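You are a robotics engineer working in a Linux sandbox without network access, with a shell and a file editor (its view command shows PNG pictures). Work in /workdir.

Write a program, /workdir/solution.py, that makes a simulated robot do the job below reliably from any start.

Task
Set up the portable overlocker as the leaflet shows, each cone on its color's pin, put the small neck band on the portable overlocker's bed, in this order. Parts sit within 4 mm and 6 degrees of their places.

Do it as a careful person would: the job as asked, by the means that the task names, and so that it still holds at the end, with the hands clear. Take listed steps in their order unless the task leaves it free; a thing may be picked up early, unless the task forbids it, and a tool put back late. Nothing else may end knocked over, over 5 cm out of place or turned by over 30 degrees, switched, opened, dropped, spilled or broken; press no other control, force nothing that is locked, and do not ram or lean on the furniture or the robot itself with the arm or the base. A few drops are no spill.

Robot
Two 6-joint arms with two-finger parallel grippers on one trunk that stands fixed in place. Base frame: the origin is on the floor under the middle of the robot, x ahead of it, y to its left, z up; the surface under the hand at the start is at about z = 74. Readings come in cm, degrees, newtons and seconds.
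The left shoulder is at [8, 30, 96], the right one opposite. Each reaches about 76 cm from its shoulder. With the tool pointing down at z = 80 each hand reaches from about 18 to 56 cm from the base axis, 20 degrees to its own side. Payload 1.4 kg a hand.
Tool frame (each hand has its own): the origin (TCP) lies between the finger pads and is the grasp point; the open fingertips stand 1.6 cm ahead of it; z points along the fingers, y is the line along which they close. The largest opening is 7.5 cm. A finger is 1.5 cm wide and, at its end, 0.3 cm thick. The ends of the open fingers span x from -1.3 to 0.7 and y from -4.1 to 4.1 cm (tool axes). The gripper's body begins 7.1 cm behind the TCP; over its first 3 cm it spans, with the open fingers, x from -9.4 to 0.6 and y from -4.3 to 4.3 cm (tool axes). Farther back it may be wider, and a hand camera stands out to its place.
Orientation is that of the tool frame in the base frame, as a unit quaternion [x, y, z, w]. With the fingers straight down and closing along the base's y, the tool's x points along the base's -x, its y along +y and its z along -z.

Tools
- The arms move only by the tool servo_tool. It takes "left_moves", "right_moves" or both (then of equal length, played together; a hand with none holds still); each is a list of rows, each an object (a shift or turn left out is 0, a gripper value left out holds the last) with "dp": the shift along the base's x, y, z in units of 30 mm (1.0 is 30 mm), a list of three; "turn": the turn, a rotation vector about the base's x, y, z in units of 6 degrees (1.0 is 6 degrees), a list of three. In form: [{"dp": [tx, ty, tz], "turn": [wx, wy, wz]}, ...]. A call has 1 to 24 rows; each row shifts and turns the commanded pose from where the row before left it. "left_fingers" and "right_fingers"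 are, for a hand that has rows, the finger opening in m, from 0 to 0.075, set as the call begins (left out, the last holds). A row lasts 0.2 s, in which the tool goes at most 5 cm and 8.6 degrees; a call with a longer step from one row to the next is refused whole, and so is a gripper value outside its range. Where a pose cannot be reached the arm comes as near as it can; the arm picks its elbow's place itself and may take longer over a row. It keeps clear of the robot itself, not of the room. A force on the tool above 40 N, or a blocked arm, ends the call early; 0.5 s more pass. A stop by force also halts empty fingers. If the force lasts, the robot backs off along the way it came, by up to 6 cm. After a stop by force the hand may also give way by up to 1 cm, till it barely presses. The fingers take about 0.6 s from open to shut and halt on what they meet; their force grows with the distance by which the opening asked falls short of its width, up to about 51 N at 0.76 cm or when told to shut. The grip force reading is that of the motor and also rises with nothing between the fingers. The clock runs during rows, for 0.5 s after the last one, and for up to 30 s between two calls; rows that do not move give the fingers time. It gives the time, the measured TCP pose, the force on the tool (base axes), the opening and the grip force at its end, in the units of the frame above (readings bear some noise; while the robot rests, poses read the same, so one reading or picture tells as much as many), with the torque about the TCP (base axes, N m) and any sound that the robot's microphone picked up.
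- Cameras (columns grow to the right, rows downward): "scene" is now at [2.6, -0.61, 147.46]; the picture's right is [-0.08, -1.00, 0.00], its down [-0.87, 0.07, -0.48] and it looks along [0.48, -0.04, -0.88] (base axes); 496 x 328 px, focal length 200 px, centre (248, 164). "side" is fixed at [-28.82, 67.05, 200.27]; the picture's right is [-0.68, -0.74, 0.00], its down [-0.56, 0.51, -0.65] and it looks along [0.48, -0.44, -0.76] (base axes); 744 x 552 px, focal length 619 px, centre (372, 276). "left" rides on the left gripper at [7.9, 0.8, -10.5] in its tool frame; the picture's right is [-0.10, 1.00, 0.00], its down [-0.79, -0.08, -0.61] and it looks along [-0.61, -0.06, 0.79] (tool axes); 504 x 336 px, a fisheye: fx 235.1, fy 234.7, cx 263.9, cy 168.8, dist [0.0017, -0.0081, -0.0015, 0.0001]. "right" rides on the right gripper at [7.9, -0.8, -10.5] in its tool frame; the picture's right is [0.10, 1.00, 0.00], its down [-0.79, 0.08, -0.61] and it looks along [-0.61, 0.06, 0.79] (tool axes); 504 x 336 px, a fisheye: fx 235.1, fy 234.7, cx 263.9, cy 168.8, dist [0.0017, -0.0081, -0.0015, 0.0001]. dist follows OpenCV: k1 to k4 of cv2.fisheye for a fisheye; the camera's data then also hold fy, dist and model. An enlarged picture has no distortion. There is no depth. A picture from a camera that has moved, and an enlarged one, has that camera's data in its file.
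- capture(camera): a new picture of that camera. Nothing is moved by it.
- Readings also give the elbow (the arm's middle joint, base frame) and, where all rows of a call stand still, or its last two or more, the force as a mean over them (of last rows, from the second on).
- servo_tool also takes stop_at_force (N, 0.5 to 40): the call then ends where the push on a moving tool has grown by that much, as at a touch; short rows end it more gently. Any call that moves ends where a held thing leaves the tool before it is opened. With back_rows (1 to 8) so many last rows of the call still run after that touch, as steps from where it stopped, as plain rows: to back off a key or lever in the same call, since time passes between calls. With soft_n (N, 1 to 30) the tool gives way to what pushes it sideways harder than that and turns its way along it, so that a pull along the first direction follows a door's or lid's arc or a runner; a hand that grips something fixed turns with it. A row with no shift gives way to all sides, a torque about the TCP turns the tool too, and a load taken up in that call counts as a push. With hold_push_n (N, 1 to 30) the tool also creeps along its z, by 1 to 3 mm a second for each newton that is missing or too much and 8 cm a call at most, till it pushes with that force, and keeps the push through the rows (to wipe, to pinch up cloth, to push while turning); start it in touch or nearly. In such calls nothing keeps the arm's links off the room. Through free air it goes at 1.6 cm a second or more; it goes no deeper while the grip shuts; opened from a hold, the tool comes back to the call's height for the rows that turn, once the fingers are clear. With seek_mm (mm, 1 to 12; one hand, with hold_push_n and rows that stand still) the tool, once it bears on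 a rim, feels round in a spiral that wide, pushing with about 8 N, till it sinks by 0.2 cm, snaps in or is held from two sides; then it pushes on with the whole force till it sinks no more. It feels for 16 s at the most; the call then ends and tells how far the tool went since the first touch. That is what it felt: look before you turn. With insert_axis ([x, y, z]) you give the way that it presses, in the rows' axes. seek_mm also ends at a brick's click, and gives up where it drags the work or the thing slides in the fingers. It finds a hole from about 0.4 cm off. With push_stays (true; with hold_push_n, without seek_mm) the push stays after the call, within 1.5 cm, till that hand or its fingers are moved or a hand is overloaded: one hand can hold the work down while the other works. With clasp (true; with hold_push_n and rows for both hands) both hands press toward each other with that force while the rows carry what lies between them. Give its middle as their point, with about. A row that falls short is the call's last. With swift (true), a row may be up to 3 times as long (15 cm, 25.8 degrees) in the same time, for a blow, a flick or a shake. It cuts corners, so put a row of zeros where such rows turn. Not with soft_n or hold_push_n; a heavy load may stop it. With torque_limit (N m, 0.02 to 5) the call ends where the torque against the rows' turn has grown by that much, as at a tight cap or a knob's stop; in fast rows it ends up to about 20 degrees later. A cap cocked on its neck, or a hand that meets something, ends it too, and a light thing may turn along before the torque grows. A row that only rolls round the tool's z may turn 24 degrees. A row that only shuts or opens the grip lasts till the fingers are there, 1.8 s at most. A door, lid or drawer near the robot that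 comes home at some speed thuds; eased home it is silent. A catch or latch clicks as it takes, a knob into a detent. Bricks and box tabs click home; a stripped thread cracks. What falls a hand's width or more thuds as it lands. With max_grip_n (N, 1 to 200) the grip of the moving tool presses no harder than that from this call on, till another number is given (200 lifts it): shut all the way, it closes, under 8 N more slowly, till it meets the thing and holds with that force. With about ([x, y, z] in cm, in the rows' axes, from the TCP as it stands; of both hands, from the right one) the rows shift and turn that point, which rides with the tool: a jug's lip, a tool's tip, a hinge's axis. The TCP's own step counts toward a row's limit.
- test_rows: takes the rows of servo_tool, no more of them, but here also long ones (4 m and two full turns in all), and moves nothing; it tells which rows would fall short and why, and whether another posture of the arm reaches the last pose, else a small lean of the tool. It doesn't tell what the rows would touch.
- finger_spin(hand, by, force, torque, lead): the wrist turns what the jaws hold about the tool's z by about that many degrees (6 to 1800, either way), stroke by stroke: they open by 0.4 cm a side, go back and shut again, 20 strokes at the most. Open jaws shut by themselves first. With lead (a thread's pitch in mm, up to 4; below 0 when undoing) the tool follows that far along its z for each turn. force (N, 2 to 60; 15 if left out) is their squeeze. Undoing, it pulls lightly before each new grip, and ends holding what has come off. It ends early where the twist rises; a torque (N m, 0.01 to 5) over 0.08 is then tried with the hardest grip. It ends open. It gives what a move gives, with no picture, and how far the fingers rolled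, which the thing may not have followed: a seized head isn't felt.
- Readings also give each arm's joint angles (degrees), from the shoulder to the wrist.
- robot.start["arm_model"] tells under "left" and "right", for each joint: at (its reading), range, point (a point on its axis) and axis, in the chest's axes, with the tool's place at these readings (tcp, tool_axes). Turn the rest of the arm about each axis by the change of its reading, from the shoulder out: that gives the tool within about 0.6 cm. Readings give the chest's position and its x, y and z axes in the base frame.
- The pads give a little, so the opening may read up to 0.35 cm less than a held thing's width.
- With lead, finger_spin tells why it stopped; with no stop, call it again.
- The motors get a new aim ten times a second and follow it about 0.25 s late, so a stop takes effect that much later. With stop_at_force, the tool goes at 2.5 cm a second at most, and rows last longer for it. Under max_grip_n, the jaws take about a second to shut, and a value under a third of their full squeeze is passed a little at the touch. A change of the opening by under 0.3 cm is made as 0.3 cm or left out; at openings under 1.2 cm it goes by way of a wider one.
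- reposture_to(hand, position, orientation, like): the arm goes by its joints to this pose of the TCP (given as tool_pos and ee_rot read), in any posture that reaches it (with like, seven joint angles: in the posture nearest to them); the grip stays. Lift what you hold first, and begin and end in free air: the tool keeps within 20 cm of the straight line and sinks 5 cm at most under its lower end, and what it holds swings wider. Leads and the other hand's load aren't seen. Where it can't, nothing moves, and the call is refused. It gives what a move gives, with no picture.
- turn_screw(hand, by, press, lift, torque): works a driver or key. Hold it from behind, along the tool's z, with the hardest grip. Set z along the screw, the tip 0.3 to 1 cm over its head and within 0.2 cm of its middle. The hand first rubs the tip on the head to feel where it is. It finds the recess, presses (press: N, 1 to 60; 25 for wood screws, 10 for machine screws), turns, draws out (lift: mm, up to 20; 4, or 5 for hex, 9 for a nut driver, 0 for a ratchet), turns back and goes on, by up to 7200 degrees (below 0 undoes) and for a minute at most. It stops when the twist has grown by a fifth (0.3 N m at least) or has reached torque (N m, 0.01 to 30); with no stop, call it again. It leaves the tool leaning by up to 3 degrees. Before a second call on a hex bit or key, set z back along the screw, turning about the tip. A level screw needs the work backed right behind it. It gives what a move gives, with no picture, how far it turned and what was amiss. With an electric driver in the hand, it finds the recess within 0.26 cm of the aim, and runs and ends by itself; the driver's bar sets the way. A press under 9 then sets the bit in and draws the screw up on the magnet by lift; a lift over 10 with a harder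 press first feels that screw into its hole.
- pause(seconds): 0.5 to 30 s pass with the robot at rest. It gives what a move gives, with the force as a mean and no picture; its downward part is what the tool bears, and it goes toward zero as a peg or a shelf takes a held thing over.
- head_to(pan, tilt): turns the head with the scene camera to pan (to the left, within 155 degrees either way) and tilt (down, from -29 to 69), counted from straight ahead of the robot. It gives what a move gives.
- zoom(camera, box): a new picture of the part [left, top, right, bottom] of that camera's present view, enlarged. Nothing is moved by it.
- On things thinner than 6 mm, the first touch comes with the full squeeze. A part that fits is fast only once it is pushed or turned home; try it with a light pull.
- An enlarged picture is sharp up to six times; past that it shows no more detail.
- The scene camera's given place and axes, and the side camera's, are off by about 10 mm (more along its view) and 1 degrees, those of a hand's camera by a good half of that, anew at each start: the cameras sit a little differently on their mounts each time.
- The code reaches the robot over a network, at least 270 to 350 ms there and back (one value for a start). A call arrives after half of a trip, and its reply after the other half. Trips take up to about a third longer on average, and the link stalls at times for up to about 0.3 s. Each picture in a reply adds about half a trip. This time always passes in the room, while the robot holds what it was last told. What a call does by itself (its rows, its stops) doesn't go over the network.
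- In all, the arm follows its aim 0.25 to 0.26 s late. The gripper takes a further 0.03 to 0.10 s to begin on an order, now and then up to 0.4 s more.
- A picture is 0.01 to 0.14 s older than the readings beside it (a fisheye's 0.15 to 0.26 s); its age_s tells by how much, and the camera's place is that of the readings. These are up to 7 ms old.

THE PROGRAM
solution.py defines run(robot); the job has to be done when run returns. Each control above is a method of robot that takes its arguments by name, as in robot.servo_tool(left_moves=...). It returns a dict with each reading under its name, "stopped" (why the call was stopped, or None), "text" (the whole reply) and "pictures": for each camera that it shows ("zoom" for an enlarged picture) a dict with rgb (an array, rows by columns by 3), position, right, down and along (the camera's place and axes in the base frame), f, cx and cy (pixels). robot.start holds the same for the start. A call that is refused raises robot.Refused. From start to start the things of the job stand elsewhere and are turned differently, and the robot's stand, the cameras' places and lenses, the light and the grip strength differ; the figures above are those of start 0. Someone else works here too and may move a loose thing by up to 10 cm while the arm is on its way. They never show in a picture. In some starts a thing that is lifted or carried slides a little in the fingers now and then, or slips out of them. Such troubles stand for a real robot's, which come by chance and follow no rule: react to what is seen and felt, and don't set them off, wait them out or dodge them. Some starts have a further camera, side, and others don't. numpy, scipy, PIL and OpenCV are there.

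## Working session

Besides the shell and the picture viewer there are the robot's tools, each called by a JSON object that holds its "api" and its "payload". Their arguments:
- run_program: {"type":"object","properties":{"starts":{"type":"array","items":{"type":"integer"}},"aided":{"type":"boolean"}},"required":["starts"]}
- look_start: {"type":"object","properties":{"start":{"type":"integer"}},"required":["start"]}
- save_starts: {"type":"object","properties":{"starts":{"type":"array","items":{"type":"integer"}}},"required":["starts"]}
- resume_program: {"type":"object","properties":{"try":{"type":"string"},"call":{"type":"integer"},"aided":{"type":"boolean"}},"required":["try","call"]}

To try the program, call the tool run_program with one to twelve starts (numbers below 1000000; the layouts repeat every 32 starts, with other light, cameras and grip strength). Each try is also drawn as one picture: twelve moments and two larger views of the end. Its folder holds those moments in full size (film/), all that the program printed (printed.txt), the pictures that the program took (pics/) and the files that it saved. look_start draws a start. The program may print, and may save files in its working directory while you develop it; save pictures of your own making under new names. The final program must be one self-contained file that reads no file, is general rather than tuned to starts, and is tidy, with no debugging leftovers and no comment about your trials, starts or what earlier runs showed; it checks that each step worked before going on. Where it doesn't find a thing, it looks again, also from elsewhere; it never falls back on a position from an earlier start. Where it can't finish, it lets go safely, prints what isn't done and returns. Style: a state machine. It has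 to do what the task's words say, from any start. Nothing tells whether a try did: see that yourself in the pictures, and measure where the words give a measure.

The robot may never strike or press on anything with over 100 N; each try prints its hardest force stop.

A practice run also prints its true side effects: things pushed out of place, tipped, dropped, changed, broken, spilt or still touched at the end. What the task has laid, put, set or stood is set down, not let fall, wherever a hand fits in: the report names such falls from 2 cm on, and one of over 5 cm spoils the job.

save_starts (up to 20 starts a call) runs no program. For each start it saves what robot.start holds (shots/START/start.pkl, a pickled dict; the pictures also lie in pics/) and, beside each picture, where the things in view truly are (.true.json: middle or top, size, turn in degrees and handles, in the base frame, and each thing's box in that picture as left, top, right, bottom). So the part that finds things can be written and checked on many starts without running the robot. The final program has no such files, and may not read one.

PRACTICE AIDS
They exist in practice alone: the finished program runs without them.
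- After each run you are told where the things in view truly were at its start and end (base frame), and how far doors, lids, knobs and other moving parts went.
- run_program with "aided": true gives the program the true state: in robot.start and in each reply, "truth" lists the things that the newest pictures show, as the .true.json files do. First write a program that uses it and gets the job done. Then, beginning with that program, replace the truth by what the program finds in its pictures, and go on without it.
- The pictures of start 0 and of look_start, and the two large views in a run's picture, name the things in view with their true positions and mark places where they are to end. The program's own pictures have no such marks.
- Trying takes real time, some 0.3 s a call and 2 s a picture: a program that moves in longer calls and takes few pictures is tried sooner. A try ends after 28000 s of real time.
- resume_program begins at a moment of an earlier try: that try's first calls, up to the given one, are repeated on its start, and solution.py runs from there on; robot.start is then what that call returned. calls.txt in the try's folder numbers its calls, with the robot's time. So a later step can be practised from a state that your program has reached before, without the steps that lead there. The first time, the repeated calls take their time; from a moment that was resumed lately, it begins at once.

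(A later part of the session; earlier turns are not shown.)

```bash
cd /workdir; mkdir -p dev tmp; cat > dev/mont.py <<'E'
import sys,cv2,numpy as np
def mont(files,out,cols=2,scale=1.0,crop=None,labels=None):
    ims=[]
    for i,f in enumerate(files):
        im=cv2.imread(f) if isinstance(f,str) else f
        if im is None: im=np.zeros((100,100,3),np.uint8)
        if crop: im=im[crop[1]:crop[3],crop[0]:crop[2]]
        im=cv2.resize(im,None,fx=scale,fy=scale,interpolation=cv2.INTER_CUBIC if scale>1 else cv2.INTER_AREA)
        lab=labels[i] if labels else (f[-32:] if isinstance(f,str) else str(i))
        cv2.putText(im,lab,(3,12),cv2.FONT_HERSHEY_SIMPLEX,0.4,(0,255,255),1)
        ims.append(im)
    h=max(i.shape[0] for i in ims);w=max(i.shape[1] for i in ims)
    rows=(len(ims)+cols-1)//cols
    M=np.zeros((rows*h,cols*w,3),np.uint8)
    for k,i in enumerate(ims):
        M[k//cols*h:k//cols*h+i.shape[0],k%cols*w:k%cols*w+i.shape[1]]=i
    cv2.imwrite(out,M)
if __name__=='__main__':
    mont(sys.argv[4:],sys.argv[1],int(sys.argv[2]),float(sys.argv[3]))
E
python3 - <<'E'
import sys; sys.path.insert(0,'dev')
from mont import *
mont([f'shots/{i}/pics/000_scene.png' for i in range(8)],'tmp/m1.png',2,2,(70,20,430,240))
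mont([f'shots/{i}/pics/000_scene.png' for i in range(8,16)],'tmp/m2.png',2,2,(70,20,430,240))
import pickle,json,os
for i in range(16):
    s=pickle.load(open(f'shots/{i}/start.pkl','rb'))
    print('==',i,list(s['pictures']),s['left_tool_pos'],s['right_tool_pos'],s['chest position'],s['head pan, tilt'],s['pictures']['scene']['rgb'].shape,s['pictures']['scene']['f'],np.round(s['pictures']['scene']['position'],1))
    T={}
    for c in s['pictures']:
        for t in json.load(open(f'shots/{i}/pics/000_{c}.true.json'))['things']:
            T[(t['name'],tuple(t.get('centre',t.get('top'))))]=t
    for k in sorted(T):
        t=T[k]
        if i<4 or k[0] not in('cone holder','thread cone'): print('  ',k,t.get('size'),t.get('yaw'),t.get('lies_open',''))
E
```

```text
== 0 ['scene', 'right', 'left', 'side'] [39.69, 30.05, 88.6] [39.75, -29.99, 88.49] [0.0, 0.0, 96.0] [-4.8, 61.4] (328, 496, 3) 200.2 [  2.6  -0.6 147.5]
   ('bed extension', (51.0, -26.2, 78.4)) [5.5, 19.2, 7.3] -86.0 
   ('cone board', (40.0, 28.5, 75.1)) [15.5, 33.0, 2.2] -90.0 
   ('cone holder', (25.2, 41.8, 75.7)) [4.8, 4.6, 3.4] 60.0 
   ('cone holder', (27.5, 24.2, 76.5)) [4.8, 4.6, 3.4] 90.0 
   ('cone holder', (27.5, 32.8, 76.5)) [4.8, 4.6, 3.4] 90.0 
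   ('cone holder', (34.5, 24.2, 76.5)) [4.8, 4.6, 3.4] 90.0 
   ('fittings board', (51.5, -33.4, 76.0)) [21.0, 21.0, 4.0] -86.0 
   ('grey cardigan', (54.5, 50.9, 76.8)) None None 0.16
   ("portable overlocker's bed", (31.7, -3.3, 83.5)) [11.2, 20.0] 0.0 
   ('small neck band', (31.5, -29.3, 74.2)) None None 0.55
   ('thread cone', (42.5, 24.0, 80.4)) [5.7, 5.4, 11.3] 90.0 
   ('thread cone', (42.5, 33.0, 80.4)) [5.7, 5.4, 11.3] 90.0 
   ('thread cone', (51.5, 24.0, 80.4)) [5.7, 5.4, 11.3] 90.0 
   ('thread cone', (56.0, 32.2, 80.4)) [5.7, 5.4, 11.3] -167.0 
   ('thread tree', (52.1, -41.1, 89.0)) [26.4, 1.5, 28.4] 4.0 
   ('trim catcher', (51.6, -34.4, 76.8)) [11.0, 4.5, 4.0] 4.0 
== 1 ['scene', 'right', 'left', 'side'] [39.87, 30.14, 88.5] [38.04, -40.94, 88.47] [-0.0, 0.01, 96.0] [-15.7, 64.2] (328, 496, 3) 234.4 [  2.   -1.8 147.1]
   ('bed extension', (49.3, -40.2, 78.4)) [5.5, 19.2, 7.3] -90.0 
   ('cone board', (35.0, 13.5, 75.1)) [15.5, 33.0, 2.2] -90.0 
   ('cone holder', (20.5, 26.1, 75.7)) [4.8, 4.6, 3.4] -107.0 
   ('cone holder', (22.5, 9.2, 76.5)) [4.8, 4.6, 3.4] 90.0 
   ('cone holder', (22.5, 17.8, 76.5)) [4.8, 4.6, 3.4] 90.0 
   ('cone holder', (29.5, 9.2, 76.5)) [4.8, 4.6, 3.4] 90.0 
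   ('fittings board', (49.3, -47.4, 76.0)) [21.0, 21.0, 4.0] -90.0 
   ('grey cardigan', (49.5, 35.9, 76.8)) None None 0.16
   ("portable overlocker's bed", (26.7, -18.3, 83.5)) [11.2, 20.0] 0.0 
   ('small neck band', (26.5, -44.3, 74.2)) None None 0.55
   ('thread cone', (37.5, 9.0, 80.4)) [5.7, 5.4, 11.3] 90.0 
   ('thread cone', (37.5, 18.0, 80.4)) [5.7, 5.4, 11.3] 90.0 
   ('thread cone', (47.0, 13.3, 80.4)) [5.7, 5.4, 11.3] -133.0 
   ('thread cone', (57.5, 16.9, 79.6)) [5.7, 5.4, 11.3] 151.0 
   ('thread tree', (49.3, -55.2, 89.0)) [26.4, 1.5, 28.4] 0.0 
   ('trim catcher', (49.3, -48.4, 76.8)) [11.0, 4.5, 4.0] 0.0 
== 2 ['scene', 'right', 'left', 'side'] [39.98, 29.95, 88.54] [40.06, -29.97, 88.45] [0.0, -0.01, 95.99] [-4.0, 59.8] (328, 496, 3) 235.9 [  2.8  -0.5 147.7]
   ('bed extension', (51.3, -25.9, 78.4)) [5.5, 19.2, 7.3] -92.0 
   ('cone board', (39.8, 28.5, 75.1)) [15.5, 33.0, 2.2] -91.0 
   ('cone holder', (27.2, 24.4, 76.5)) [4.8, 4.6, 3.4] 89.0 
   ('cone holder', (27.3, 33.0, 76.5)) [4.8, 4.6, 3.4] 89.0 
   ('cone holder', (29.0, 41.8, 75.7)) [4.8, 4.6, 3.4] -55.0 
   ('cone holder', (34.2, 24.3, 76.5)) [4.8, 4.6, 3.4] 89.0 
   ('fittings board', (51.1, -33.1, 76.0)) [21.0, 21.0, 4.0] -92.0 
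   ('grey cardigan', (54.5, 50.9, 76.8)) None None 0.16
   ("portable overlocker's bed", (31.7, -3.3, 83.5)) [11.2, 20.0] 0.0 
   ('small neck band', (31.5, -29.3, 74.2)) None None 0.55
   ('thread cone', (42.2, 24.0, 80.4)) [5.7, 5.4, 11.3] 89.0 
   ('thread cone', (42.3, 33.0, 80.4)) [5.7, 5.4, 11.3] 89.0 
   ('thread cone', (59.0, 32.9, 79.6)) [5.7, 5.4, 11.3] -93.0 
   ('thread cone', (59.5, 24.5, 79.6)) [5.7, 5.4, 11.3] 59.0 
   ('thread tree', (50.9, -40.9, 89.0)) [26.4, 1.5, 28.4] -2.0 
   ('trim catcher', (51.1, -34.1, 76.8)) [11.0, 4.5, 4.0] -2.0 
== 3 ['scene', 'right', 'left', 'side'] [39.7, 29.9, 88.92] [39.97, -30.1, 88.45] [-0.0, 0.01, 96.0] [-9.6, 53.1] (328, 496, 3) 195.6 [  3.6  -1.4 148.6]
   ('bed extension', (56.5, -31.9, 78.4)) [5.5, 19.2, 7.3] -81.0 
   ('cone board', (45.0, 23.5, 75.1)) [15.5, 33.0, 2.2] -90.0 
   ('cone holder', (30.5, 36.6, 75.7)) [4.8, 4.6, 3.4] 58.0 
   ('cone holder', (32.5, 19.2, 76.5)) [4.8, 4.6, 3.4] 90.0 
   ('cone holder', (32.5, 27.8, 76.5)) [4.8, 4.6, 3.4] 90.0 
   ('cone holder', (39.5, 19.2, 76.5)) [4.8, 4.6, 3.4] 90.0 
   ('fittings board', (57.7, -39.0, 76.0)) [21.0, 21.0, 4.0] -81.0 
   ('grey cardigan', (59.5, 45.9, 76.8)) None None 0.16
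   ("portable overlocker's bed", (36.7, -8.3, 83.5)) [11.2, 20.0] 0.0 
   ('small neck band', (36.5, -34.3, 74.2)) None None 0.55
   ('thread cone', (47.5, 19.0, 80.4)) [5.7, 5.4, 11.3] 90.0 
   ('thread cone', (47.5, 28.0, 80.4)) [5.7, 5.4, 11.3] 90.0 
   ('thread cone', (56.5, 19.0, 80.4)) [5.7, 5.4, 11.3] 90.0 
   ('thread cone', (64.8, 18.4, 79.6)) [5.7, 5.4, 11.3] 161.0 
   ('thread tree', (58.9, -46.6, 89.0)) [26.4, 1.5, 28.4] 9.0 
   ('trim catcher', (57.8, -40.0, 76.8)) [11.0, 4.5, 4.0] 9.0 
== 4 ['scene', 'right', 'left', 'side'] [39.93, 30.07, 88.49] [38.03, -41.08, 88.47] [0.0, -0.01, 96.0] [-30.9, 64.7] (328, 496, 3) 189.2 [  1.2  -3.5 147.1]
   ('bed extension', (46.8, -40.4, 78.4)) [5.5, 19.2, 7.3] -93.0 
   ('cone board', (35.0, 13.5, 75.1)) [15.5, 33.0, 2.2] -90.0 
   ('fittings board', (46.4, -47.6, 76.0)) [21.0, 21.0, 4.0] -93.0 
   ('grey cardigan', (49.5, 35.9, 76.8)) None None 0.16
   ("portable overlocker's bed", (26.7, -18.3, 83.5)) [11.2, 20.0] 0.0 
   ('small neck band', (26.5, -44.3, 74.2)) None None 0.55
   ('thread tree', (45.9, -55.3, 89.0)) [26.4, 1.5, 28.4] -3.0 
   ('trim catcher', (49.9, -48.2, 76.8)) [11.0, 4.5, 4.0] -10.0 
== 5 ['scene', 'right', 'left', 'side'] [39.75, 30.05, 88.54] [22.53, -61.32, 88.37] [0.01, 0.0, 96.0] [-20.1, 64.3] (328, 496, 3) 205.1 [  1.8  -2.4 147.1]
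   ('bed extension', (45.9, -40.7, 78.4)) [5.5, 19.2, 7.3] -90.0 
   ('cone board', (34.8, 13.0, 75.1)) [15.5, 33.0, 2.2] -89.0 
   ('grey cardigan', (49.5, 35.9, 76.8)) None None 0.16
   ('orange shorts', (47.5, -69.5, 78.2)) None None 0.19
   ("portable overlocker's bed", (26.7, -18.3, 83.5)) [11.2, 20.0] 0.0 
   ('small neck band', (26.5, -44.3, 74.2)) None None 0.55
   ('thread tree', (46.0, -55.6, 89.0)) [26.4, 1.5, 28.4] 0.0 
   ('trim catcher', (54.1, -48.4, 76.8)) [11.0, 4.5, 4.0] -165.0 
== 6 ['scene', 'right', 'left', 'side'] [40.04, 30.04, 88.64] [39.71, -30.09, 88.5] [0.01, 0.01, 96.01] [-10.3, 59.4] (328, 496, 3) 210.8 [  2.8  -1.3 147.7]
   ('bed extension', (52.3, -23.5, 78.4)) [5.5, 19.2, 7.3] 92.0 
   ('cone board', (40.0, 28.5, 75.1)) [15.5, 33.0, 2.2] -90.0 
   ('fittings board', (51.0, -32.0, 76.0)) [21.0, 21.0, 4.0] -90.0 
   ('grey cardigan', (54.5, 50.9, 76.8)) None None 0.16
   ("portable overlocker's bed", (31.7, -3.3, 83.5)) [11.2, 20.0] 0.0 
   ('small neck band', (31.5, -29.3, 74.2)) None None 0.55
   ('thread tree', (51.0, -39.7, 89.0)) [26.4, 1.5, 28.4] 0.0 
   ('trim catcher', (51.0, -33.0, 76.8)) [11.0, 4.5, 4.0] 0.0 
== 7 ['scene', 'right', 'left', 'side'] [39.95, 30.14, 88.56] [39.97, -30.13, 88.46] [-0.01, -0.0, 96.0] [-2.7, 59.8] (328, 496, 3) 189.5 [  2.8  -0.4 147.7]
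   ('bed extension', (59.5, -25.9, 78.4)) [5.5, 19.2, 7.3] 90.0 
   ('cone board', (40.0, 28.5, 75.1)) [15.5, 33.0, 2.2] -90.0 
   ('fittings board', (52.3, -32.5, 76.0)) [21.0, 21.0, 4.0] -87.0 
   ('grey cardigan', (54.5, 50.9, 76.8)) None None 0.16
   ("portable overlocker's bed", (31.7, -3.3, 83.5)) [11.2, 20.0] 0.0 
   ('small neck band', (31.5, -29.3, 74.2)) None None 0.55
   ('thread tree', (52.8, -40.3, 89.0)) [26.4, 1.5, 28.4] 3.0 
   ('trim catcher', (52.3, -33.5, 76.8)) [11.0, 4.5, 4.0] 3.0 
== 8 ['scene', 'right', 'left', 'side'] [29.46, 56.78, 88.75] [39.72, -29.97, 88.5] [-0.01, 0.0, 96.01] [-1.3, 62.7] (328, 496, 3) 195.2 [  2.4  -0.2 147.3]
   ('bed extension', (56.0, -19.8, 78.4)) [5.5, 19.2, 7.3] -90.0 
   ('cone board', (45.0, 33.5, 75.1)) [15.5, 33.0, 2.2] -90.0 
   ('fittings board', (56.0, -27.0, 76.0)) [21.0, 21.0, 4.0] -90.0 
   ('orange shorts', (57.5, -49.5, 78.2)) None None 0.19
   ("portable overlocker's bed", (36.7, 1.7, 83.5)) [11.2, 20.0] 0.0 
   ('small neck band', (36.5, -24.3, 74.2)) None None 0.55
   ('thread tree', (56.0, -34.7, 89.0)) [26.4, 1.5, 28.4] 0.0 
   ('trim catcher', (56.0, -28.0, 76.8)) [11.0, 4.5, 4.0] 0.0 
== 9 ['scene', 'right', 'left', 'side'] [40.0, 29.92, 88.52] [40.01, -29.92, 88.46] [-0.01, -0.02, 95.98] [-5.5, 57.4] (328, 496, 3) 200.0 [  3.1  -0.7 148. ]
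   ('bed extension', (48.0, -22.3, 78.4)) [5.5, 19.2, 7.3] -88.0 
   ('cone board', (35.0, 33.5, 75.1)) [15.5, 33.0, 2.2] -90.0 
   ('fittings board', (48.3, -29.5, 76.0)) [21.0, 21.0, 4.0] -88.0 
   ('orange shorts', (47.5, -49.5, 78.2)) None None 0.19
   ("portable overlocker's bed", (26.7, 1.7, 83.5)) [11.2, 20.0] 0.0 
   ('small neck band', (26.5, -24.3, 74.2)) None None 0.55
   ('thread tree', (48.6, -37.2, 89.0)) [26.4, 1.5, 28.4] 2.0 
   ('trim catcher', (48.3, -30.5, 76.8)) [11.0, 4.5, 4.0] 2.0 
== 10 ['scene', 'right', 'left', 'side'] [39.8, 30.15, 88.54] [31.03, -55.07, 88.52] [-0.01, 0.0, 96.02] [-5.0, 54.4] (328, 496, 3) 233.3 [  3.5  -0.7 148.4]
   ('bed extension', (55.2, -31.8, 78.4)) [5.5, 19.2, 7.3] -89.0 
   ('cone board', (45.0, 23.5, 75.1)) [15.5, 33.0, 2.2] -90.0 
   ('grey cardigan', (59.5, 45.9, 76.8)) None None 0.16
   ('orange shorts', (57.5, -59.5, 78.2)) None None 0.19
   ("portable overlocker's bed", (36.7, -8.3, 83.5)) [11.2, 20.0] 0.0 
   ('small neck band', (36.5, -34.3, 74.2)) None None 0.55
   ('thread tree', (55.5, -46.8, 89.0)) [26.4, 1.5, 28.4] 1.0 
   ('trim catcher', (55.4, -40.0, 76.8)) [11.0, 4.5, 4.0] 1.0 
== 11 ['scene', 'right', 'left', 'side'] [39.76, 29.94, 88.72] [39.88, -30.11, 88.46] [0.02, 0.01, 96.01] [-8.0, 48.6] (328, 496, 3) 197.2 [  4.1  -1.2 149.3]
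   ('bed extension', (57.1, -30.6, 78.4)) [5.5, 19.2, 7.3] 95.0 
   ('cone board', (45.0, 23.5, 75.1)) [15.5, 33.0, 2.2] -90.0 
   ('fittings board', (57.4, -38.1, 76.0)) [21.0, 21.0, 4.0] -78.0 
   ('grey cardigan', (59.5, 45.9, 76.8)) None None 0.16
   ("portable overlocker's bed", (36.7, -8.3, 83.5)) [11.2, 20.0] 0.0 
   ('small neck band', (36.5, -34.3, 74.2)) None None 0.55
   ('thread tree', (59.0, -45.7, 89.0)) [26.4, 1.5, 28.4] 12.0 
   ('trim catcher', (57.6, -39.1, 76.8)) [11.0, 4.5, 4.0] 12.0 
== 12 ['scene', 'right', 'left', 'side'] [29.26, 57.02, 88.66] [30.81, -30.12, 88.42] [0.01, -0.01, 96.0] [1.4, 62.6] (328, 496, 3) 216.1 [  2.4   0.2 147.3]
   ('bed extension', (47.3, -20.9, 78.4)) [5.5, 19.2, 7.3] -86.0 
   ('cone board', (35.0, 33.5, 75.1)) [15.5, 33.0, 2.2] -90.0 
   ('fittings board', (47.7, -28.1, 76.0)) [21.0, 21.0, 4.0] -86.0 
   ('grey cardigan', (49.5, 55.9, 76.8)) None None 0.16
   ("portable overlocker's bed", (51.5, -9.8, 83.5)) [11.2, 20.0] 89.0 
   ('small neck band', (26.5, -24.3, 74.2)) None None 0.55
   ('thread tree', (48.2, -35.8, 89.0)) [26.4, 1.5, 28.4] 4.0 
   ('trim catcher', (47.8, -29.1, 76.8)) [11.0, 4.5, 4.0] 4.0 
== 13 ['scene', 'right', 'left', 'side'] [40.0, 29.9, 88.54] [39.95, -29.95, 88.46] [0.0, 0.01, 96.0] [-13.2, 62.9] (328, 496, 3) 192.0 [  2.2  -1.6 147.3]
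   ('bed extension', (50.0, -27.1, 78.4)) [5.5, 19.2, 7.3] -83.0 
   ('cone board', (40.0, 28.5, 75.1)) [15.5, 33.0, 2.2] -90.0 
   ('fittings board', (50.9, -34.2, 76.0)) [21.0, 21.0, 4.0] -83.0 
   ('grey cardigan', (54.5, 50.9, 76.8)) None None 0.16
   ("portable overlocker's bed", (31.7, -3.3, 83.5)) [11.2, 20.0] 0.0 
   ('small neck band', (31.5, -29.3, 74.2)) None None 0.55
   ('thread tree', (51.8, -41.9, 89.0)) [26.4, 1.5, 28.4] 7.0 
   ('trim catcher', (51.0, -35.2, 76.8)) [11.0, 4.5, 4.0] 7.0 
== 14 ['scene', 'right', 'left', 'side'] [39.99, 30.16, 88.54] [30.85, -55.46, 88.51] [0.02, 0.0, 95.99] [-10.7, 57.5] (328, 496, 3) 196.6 [  3.   -1.4 148. ]
   ('bed extension', (45.9, -30.8, 78.4)) [5.5, 19.2, 7.3] -83.0 
   ('cone board', (35.0, 23.5, 75.1)) [15.5, 33.0, 2.2] -90.0 
   ('grey cardigan', (49.4, 46.1, 76.6)) None None 0.16
   ('orange shorts', (47.5, -59.5, 78.2)) None None 0.19
   ("portable overlocker's bed", (26.7, -8.3, 83.5)) [11.2, 20.0] 0.0 
   ('small neck band', (26.5, -34.3, 74.2)) None None 0.55
   ('thread tree', (47.6, -45.7, 89.0)) [26.4, 1.5, 28.4] 7.0 
   ('trim catcher', (46.9, -39.0, 76.8)) [11.0, 4.5, 4.0] 7.0 
== 15 ['scene', 'right', 'left', 'side'] [29.64, 56.7, 88.54] [39.98, -30.1, 88.45] [0.01, -0.0, 96.0] [-4.3, 62.9] (328, 496, 3) 247.5 [  2.4  -0.5 147.3]
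   ('bed extension', (58.7, -20.7, 78.4)) [5.5, 19.2, 7.3] -97.0 
   ('cone board', (45.0, 33.5, 75.1)) [15.5, 33.0, 2.2] -90.0 
   ('fittings board', (57.8, -27.9, 76.0)) [21.0, 21.0, 4.0] -97.0 
   ('orange shorts', (57.5, -49.5, 78.2)) None None 0.19
   ("portable overlocker's bed", (36.7, 1.7, 83.5)) [11.2, 20.0] 0.0 
   ('small neck band', (36.5, -24.3, 74.2)) None None 0.55
   ('thread tree', (56.9, -35.6, 89.0)) [26.4, 1.5, 28.4] -7.0 
   ('trim catcher', (57.7, -28.9, 76.8)) [11.0, 4.5, 4.0] -7.0 
```

View /workdir/tmp/m1.png

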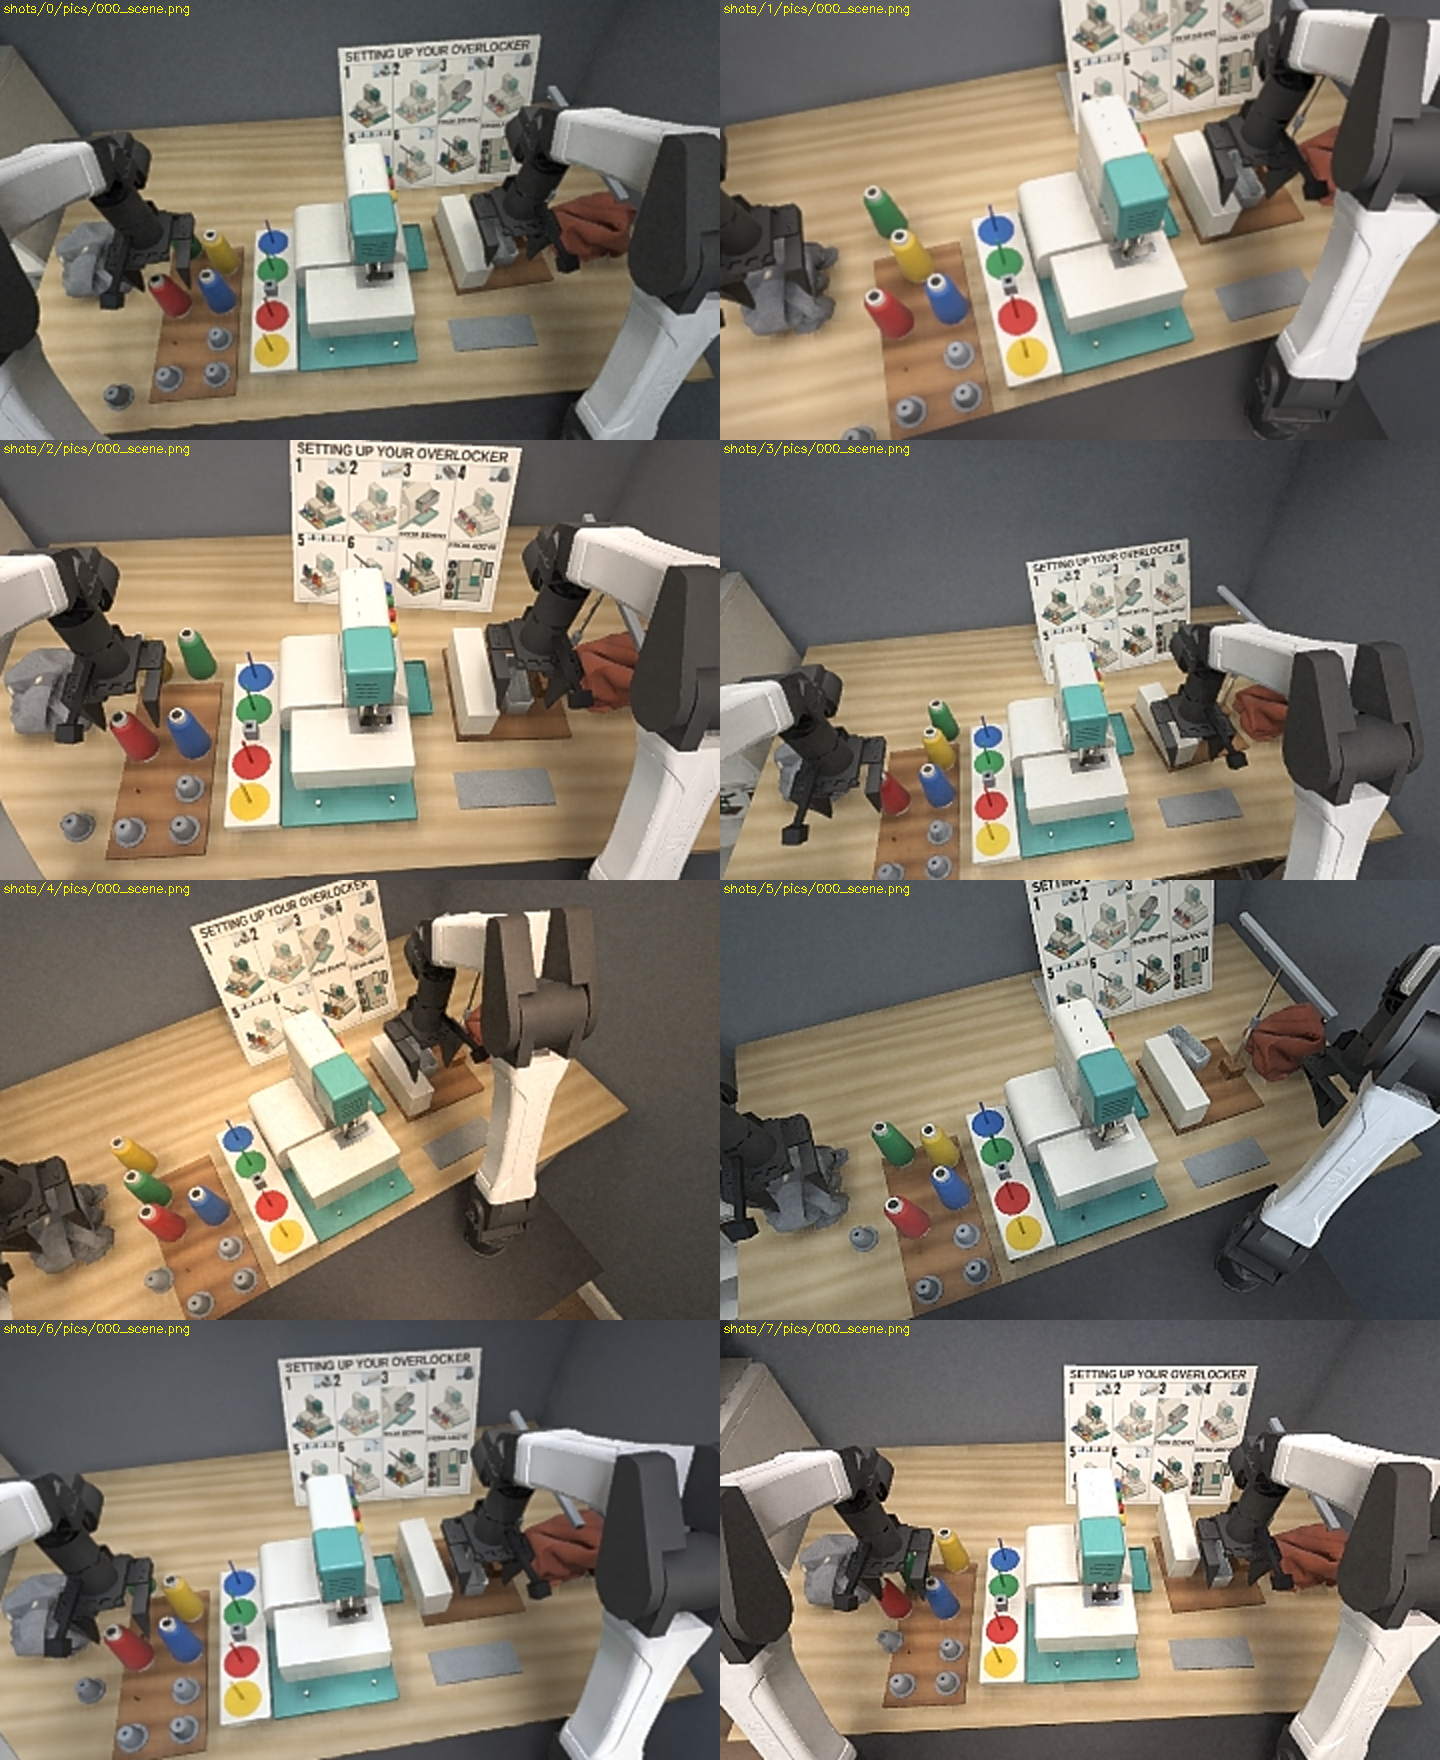

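View /workdir/tmp/m2.png

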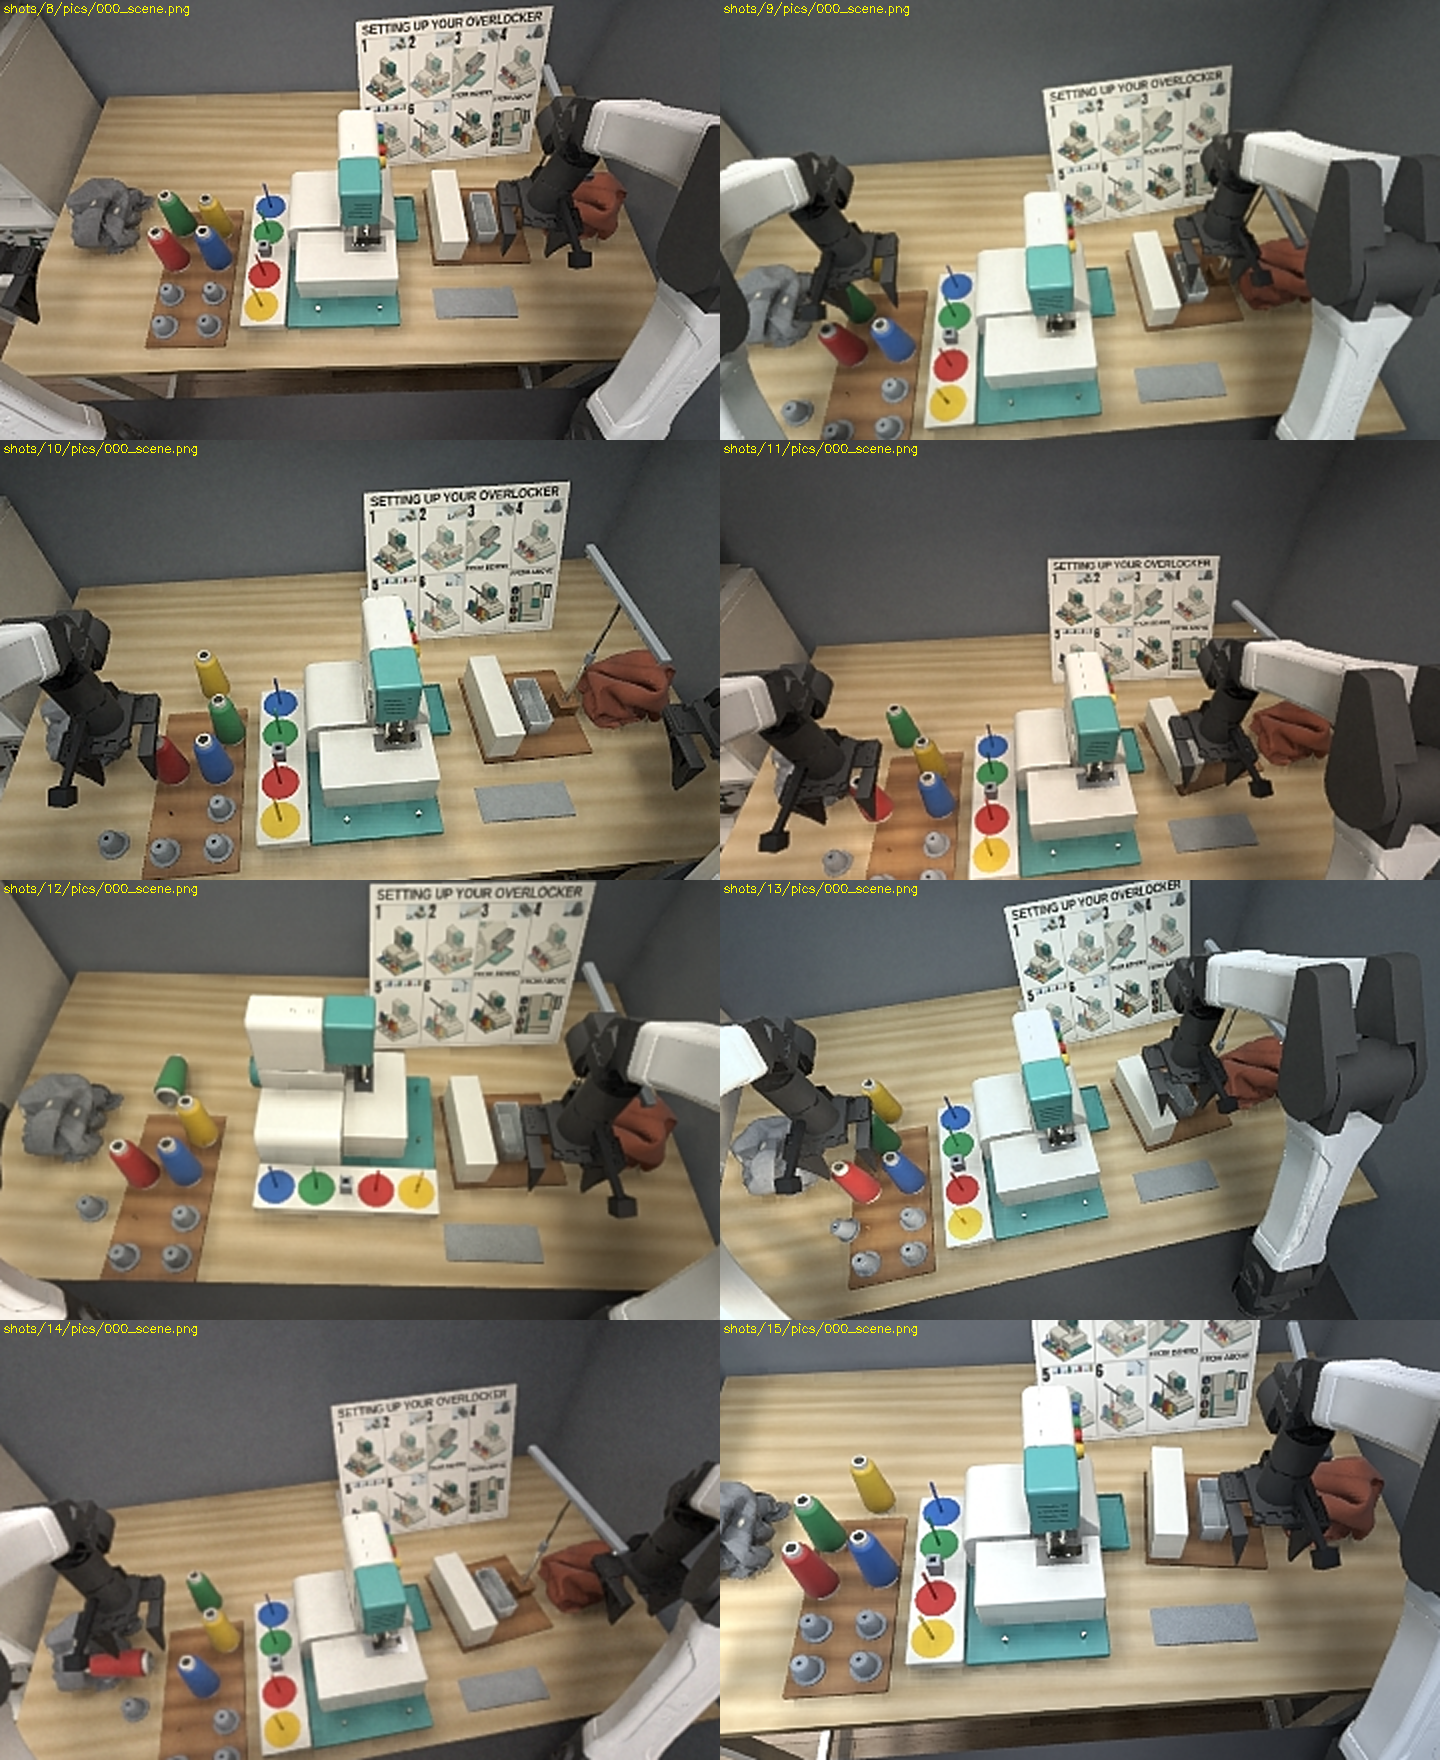

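{"api": "save_starts", "payload": {"starts": [16,17,18,19,20,21,22,23,24,25,26,27,28,29,30,31]}}

```text
shots/16: start.pkl, pics/000_scene.true.json, pics/000_right.true.json, pics/000_left.true.json, pics/000_side.true.json
shots/17: start.pkl, pics/000_scene.true.json, pics/000_right.true.json, pics/000_left.true.json, pics/000_side.true.json
shots/18: start.pkl, pics/000_scene.true.json, pics/000_right.true.json, pics/000_left.true.json, pics/000_side.true.json
shots/19: start.pkl, pics/000_scene.true.json, pics/000_right.true.json, pics/000_left.true.json, pics/000_side.true.json
shots/20: start.pkl, pics/000_scene.true.json, pics/000_right.true.json, pics/000_left.true.json, pics/000_side.true.json
shots/21: start.pkl, pics/000_scene.true.json, pics/000_right.true.json, pics/000_left.true.json, pics/000_side.true.json
shots/22: start.pkl, pics/000_scene.true.json, pics/000_right.true.json, pics/000_left.true.json, pics/000_side.true.json
shots/23: start.pkl, pics/000_scene.true.json, pics/000_right.true.json, pics/000_left.true.json, pics/000_side.true.json
shots/24: start.pkl, pics/000_scene.true.json, pics/000_right.true.json, pics/000_left.true.json, pics/000_side.true.json
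shots/25: start.pkl, pics/000_scene.true.json, pics/000_right.true.json, pics/000_left.true.json, pics/000_side.true.json
shots/26: start.pkl, pics/000_scene.true.json, pics/000_right.true.json, pics/000_left.true.json, pics/000_side.true.json
shots/27: start.pkl, pics/000_scene.true.json, pics/000_right.true.json, pics/000_left.true.json, pics/000_side.true.json
shots/28: start.pkl, pics/000_scene.true.json, pics/000_right.true.json, pics/000_left.true.json, pics/000_side.true.json
shots/29: start.pkl, pics/000_scene.true.json, pics/000_right.true.json, pics/000_left.true.json, pics/000_side.true.json
shots/30: start.pkl, pics/000_scene.true.json, pics/000_right.true.json, pics/000_left.true.json, pics/000_side.true.json
shots/31: start.pkl, pics/000_scene.true.json, pics/000_right.true.json, pics/000_left.true.json, pics/000_side.true.json
```

```bash
cd /workdir; python3 - <<'E'
import sys; sys.path.insert(0,'dev')
from mont import *
mont([f'shots/{i}/pics/000_scene.png' for i in range(16,24)],'tmp/m1.png',2,1.7,(60,20,440,260))
mont([f'shots/{i}/pics/000_scene.png' for i in range(24,32)],'tmp/m2.png',2,1.7,(60,20,440,260))
import pickle,json,os
for i in range(32):
    s=pickle.load(open(f'shots/{i}/start.pkl','rb'))
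    T={}
    for c in s['pictures']:
        for t in json.load(open(f'shots/{i}/pics/000_{c}.true.json'))['things']:
            T[(t['name'],tuple(t.get('centre',t.get('top'))))]=t
    out=f"{i} {'S' if 'side' in s['pictures'] else '-'} L{np.round(s['left_tool_pos'][:2]).astype(int)} R{np.round(s['right_tool_pos'][:2]).astype(int)}"
    ab={'bed extension':'ext','cone holder':'h','thread cone':'c','thread tree':'tree','trim catcher':'trim','small neck band':'band',"portable overlocker's bed":'BED'}
    for k in sorted(T):
        t=T[k]
        if k[0] in ab:
            a=ab[k[0]]
            if a in 'hc': out+=f" {a}{k[1][0]:.0f},{k[1][1]:.0f}"+(f"T{t['tilt']}" if t.get('tilt',0)>1 else '')
            else: out+=f" {a}{k[1][0]:.0f},{k[1][1]:.0f}/{t.get('yaw',0):.0f}"+(f"T{t['tilt']}" if t.get('tilt',0)>1 else '')
    print(out)
E
```

```text
0 S L[40 30] R[ 40 -30] ext51,-26/-86 h25,42 h28,24 h28,33 h34,24 BED32,-3/0 band32,-29/0 c42,24 c42,33 c52,24 c56,32 tree52,-41/4 trim52,-34/4
1 S L[40 30] R[ 38 -41] ext49,-40/-90 h20,26 h22,9 h22,18 h30,9 BED27,-18/0 band26,-44/0 c38,9 c38,18 c47,13 c58,17 tree49,-55/0 trim49,-48/0
2 S L[40 30] R[ 40 -30] ext51,-26/-92 h27,24 h27,33 h29,42 h34,24 BED32,-3/0 band32,-29/0 c42,24 c42,33 c59,33 c60,24 tree51,-41/-2 trim51,-34/-2
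3 S L[40 30] R[ 40 -30] ext56,-32/-81 h30,37 h32,19 h32,28 h40,19 BED37,-8/0 band36,-34/0 c48,19 c48,28 c56,19 c65,18 tree59,-47/9 trim58,-40/9
4 S L[40 30] R[ 38 -41] ext47,-40/-93 h22,9 h22,18 h30,9 h30,23T12 BED27,-18/0 band26,-44/0 c38,9 c39,18 c46,18 c56,19 tree46,-55/-3 trim50,-48/-10
5 S L[40 30] R[ 23 -61] ext46,-41/-90 h22,17 h22,8 h29,9 h36,27 BED27,-18/0 band26,-44/0 c34,17 c37,9 c46,9 c50,17 tree46,-56/0 trim54,-48/-165
6 S L[40 30] R[ 40 -30] ext52,-24/92 h28,24 h28,33 h34,24 h38,42 BED32,-3/0 band32,-29/0 c42,24 c42,33 c52,24 c59,34 tree51,-40/0 trim51,-33/0
7 S L[40 30] R[ 40 -30] ext60,-26/90 h28,24 h28,33 h34,24 h37,37T19 BED32,-3/0 band32,-29/0 c44,26 c45,36 c52,33 c56,25 tree53,-40/3 trim52,-34/3
8 S L[29 57] R[ 40 -30] ext56,-20/-90 h32,29 h32,38 h40,29 h40,38 BED37,2/0 band36,-24/0 c48,29 c48,38 c55,30 c56,38 tree56,-35/0 trim56,-28/0
9 S L[40 30] R[ 40 -30] ext48,-22/-88 h22,29 h22,38 h27,46 h30,29 BED27,2/0 band26,-24/0 c38,29 c38,38 c46,38 c57,36 tree49,-37/2 trim48,-30/2
10 S L[40 30] R[ 31 -55] ext55,-32/-89 h32,19 h32,28 h35,37 h40,19 BED37,-8/0 band36,-34/0 c47,20 c48,28 c55,18 c67,22 tree56,-47/1 trim55,-40/1
11 S L[40 30] R[ 40 -30] ext57,-31/95 h32,19 h32,28 h38,37 h40,19 BED37,-8/0 band36,-34/0 c48,19 c48,31 c56,21 c66,28 tree59,-46/12 trim58,-39/12
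12 S L[29 57] R[ 31 -30] ext47,-21/-86 h22,29 h22,38 h30,29 h31,46 BED52,-10/89 band26,-24/0 c38,38 c38,30 c46,29 c60,37T95 tree48,-36/4 trim48,-29/4
13 S L[40 30] R[ 40 -30] ext50,-27/-83 h28,24 h28,33 h34,24 h35,37T18 BED32,-3/0 band32,-29/0 c42,24 c42,33 c52,29 c62,29 tree52,-42/7 trim51,-35/7
14 S L[40 30] R[ 31 -55] ext46,-31/-83 h22,19 h22,28 h30,19 h35,36 BED27,-8/0 band26,-34/0 c37,23 c44,39T81 c46,19 c57,23 tree48,-46/7 trim47,-39/7
15 S L[30 57] R[ 40 -30] ext59,-21/-97 h32,29 h32,38 h40,29 h40,38 BED37,2/0 band36,-24/0 c48,38 c49,28 c56,38 c65,31 tree57,-36/-7 trim58,-29/-7
16 S L[40 30] R[ 40 -30] ext53,-26/-92 h28,25 h28,34 h35,25 h35,38T14 BED32,-2/-1 band32,-29/0 c43,24 c47,36 c52,24 c63,39T95 tree52,-41/-2 trim53,-35/-2
17 S L[40 30] R[ 40 -30] ext54,-26/-99 h28,24 h28,33 h34,24 h34,33 BED32,-3/0 band32,-29/0 c42,24 c44,33 c52,24 c62,26 tree52,-40/-9 trim53,-34/-9
18 S L[40 30] R[ 31 -55] ext59,-30/-91 h32,19 h32,28 h40,19 h47,36 BED37,-8/0 band36,-34/0 c48,19 c48,28 c55,30 c66,22 tree59,-45/-1 trim59,-38/-1
19 S L[40 30] R[ 40 -30] ext53,-26/-85 h26,40 h28,24 h28,33 h34,24 BED32,-3/0 band32,-29/0 c42,24 c42,33 c51,29 c60,27 tree54,-40/5 trim54,-34/5
20 S L[40 30] R[ 40 -30] ext52,-25/-93 h28,24 h28,33 h34,24 h37,41 BED32,-3/0 band32,-29/0 c42,24 c42,33 c52,24 c60,24 tree51,-40/-3 trim51,-33/-3
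21 S L[40 30] R[ 40 -30] ext60,-31/94 h32,19 h32,28 h38,36 h40,19 BED37,-8/0 band36,-34/0 c48,19 c48,28 c58,29 c65,19 tree55,-46/-3 trim56,-39/-3
22 S L[19 63] R[ 40 -30] ext46,-2/-91 h22,49 h22,58 h25,67 h30,49 BED27,22/0 band26,-4/0 c38,49 c38,61 c46,49 c49,58 tree45,-17/-1 trim46,-10/-1
23 S L[40 30] R[ 31 -55] ext56,-31/-92 h32,19 h32,28 h40,19 h40,32T17 BED37,-8/0 band36,-34/0 c48,28 c49,18 c56,28 c59,18 tree56,-46/-2 trim56,-39/-2
24 S L[40 30] R[ 40 -30] ext50,-25/-86 h28,24 h28,33 h34,24 h34,33 BED32,-3/0 band32,-29/0 c42,24 c42,33 c52,24 c55,35 tree52,-40/4 trim57,-32/-161
25 S L[40 30] R[ 31 -55] ext56,-30/-94 h32,19 h32,28 h40,19 h43,37 BED37,-8/0 band36,-34/0 c48,19 c48,28 c59,29 c70,19T95 tree55,-45/-4 trim56,-38/-4
26 S L[40 30] R[ 40 -30] ext60,-33/-94 h32,19 h32,28 h33,36 h40,19 BED37,-8/0 band36,-34/0 c48,19 c48,28 c64,30 c65,18 tree58,-48/-4 trim59,-41/-4
27 S L[40 30] R[ 40 -30] ext58,-31/-86 h32,19 h32,28 h36,37 h40,19 BED37,-8/0 band36,-34/0 c48,19 c49,31 c55,20 c66,17 tree59,-46/4 trim59,-39/4
28 S L[28 58] R[ 31 -30] ext49,-20/-88 h22,30 h23,39 h29,43T19 h30,30 BED27,2/0 band26,-24/0 c38,30 c38,39 c48,40 c61,35T95 tree49,-35/2 trim49,-28/2
29 S L[40 30] R[ 40 -30] ext58,-20/-96 h32,29 h32,38 h36,47 h40,29 BED37,2/0 band36,-24/0 c48,29 c48,38 c56,29 c66,37 tree56,-35/-6 trim57,-29/-6
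30 S L[40 30] R[ 40 -30] ext51,-27/-89 h28,24 h28,33 h34,42 h34,24 BED32,-3/0 band32,-29/0 c42,24 c42,33 c51,31 c60,35 tree52,-42/1 trim51,-36/1
31 S L[40 30] R[ 30 -56] ext59,-33/-95 h33,19 h33,28 h40,19 h40,28 BED37,-8/0 band36,-34/0 c48,19 c49,30 c57,28 c60,19 tree56,-47/-5 trim57,-40/-5
```

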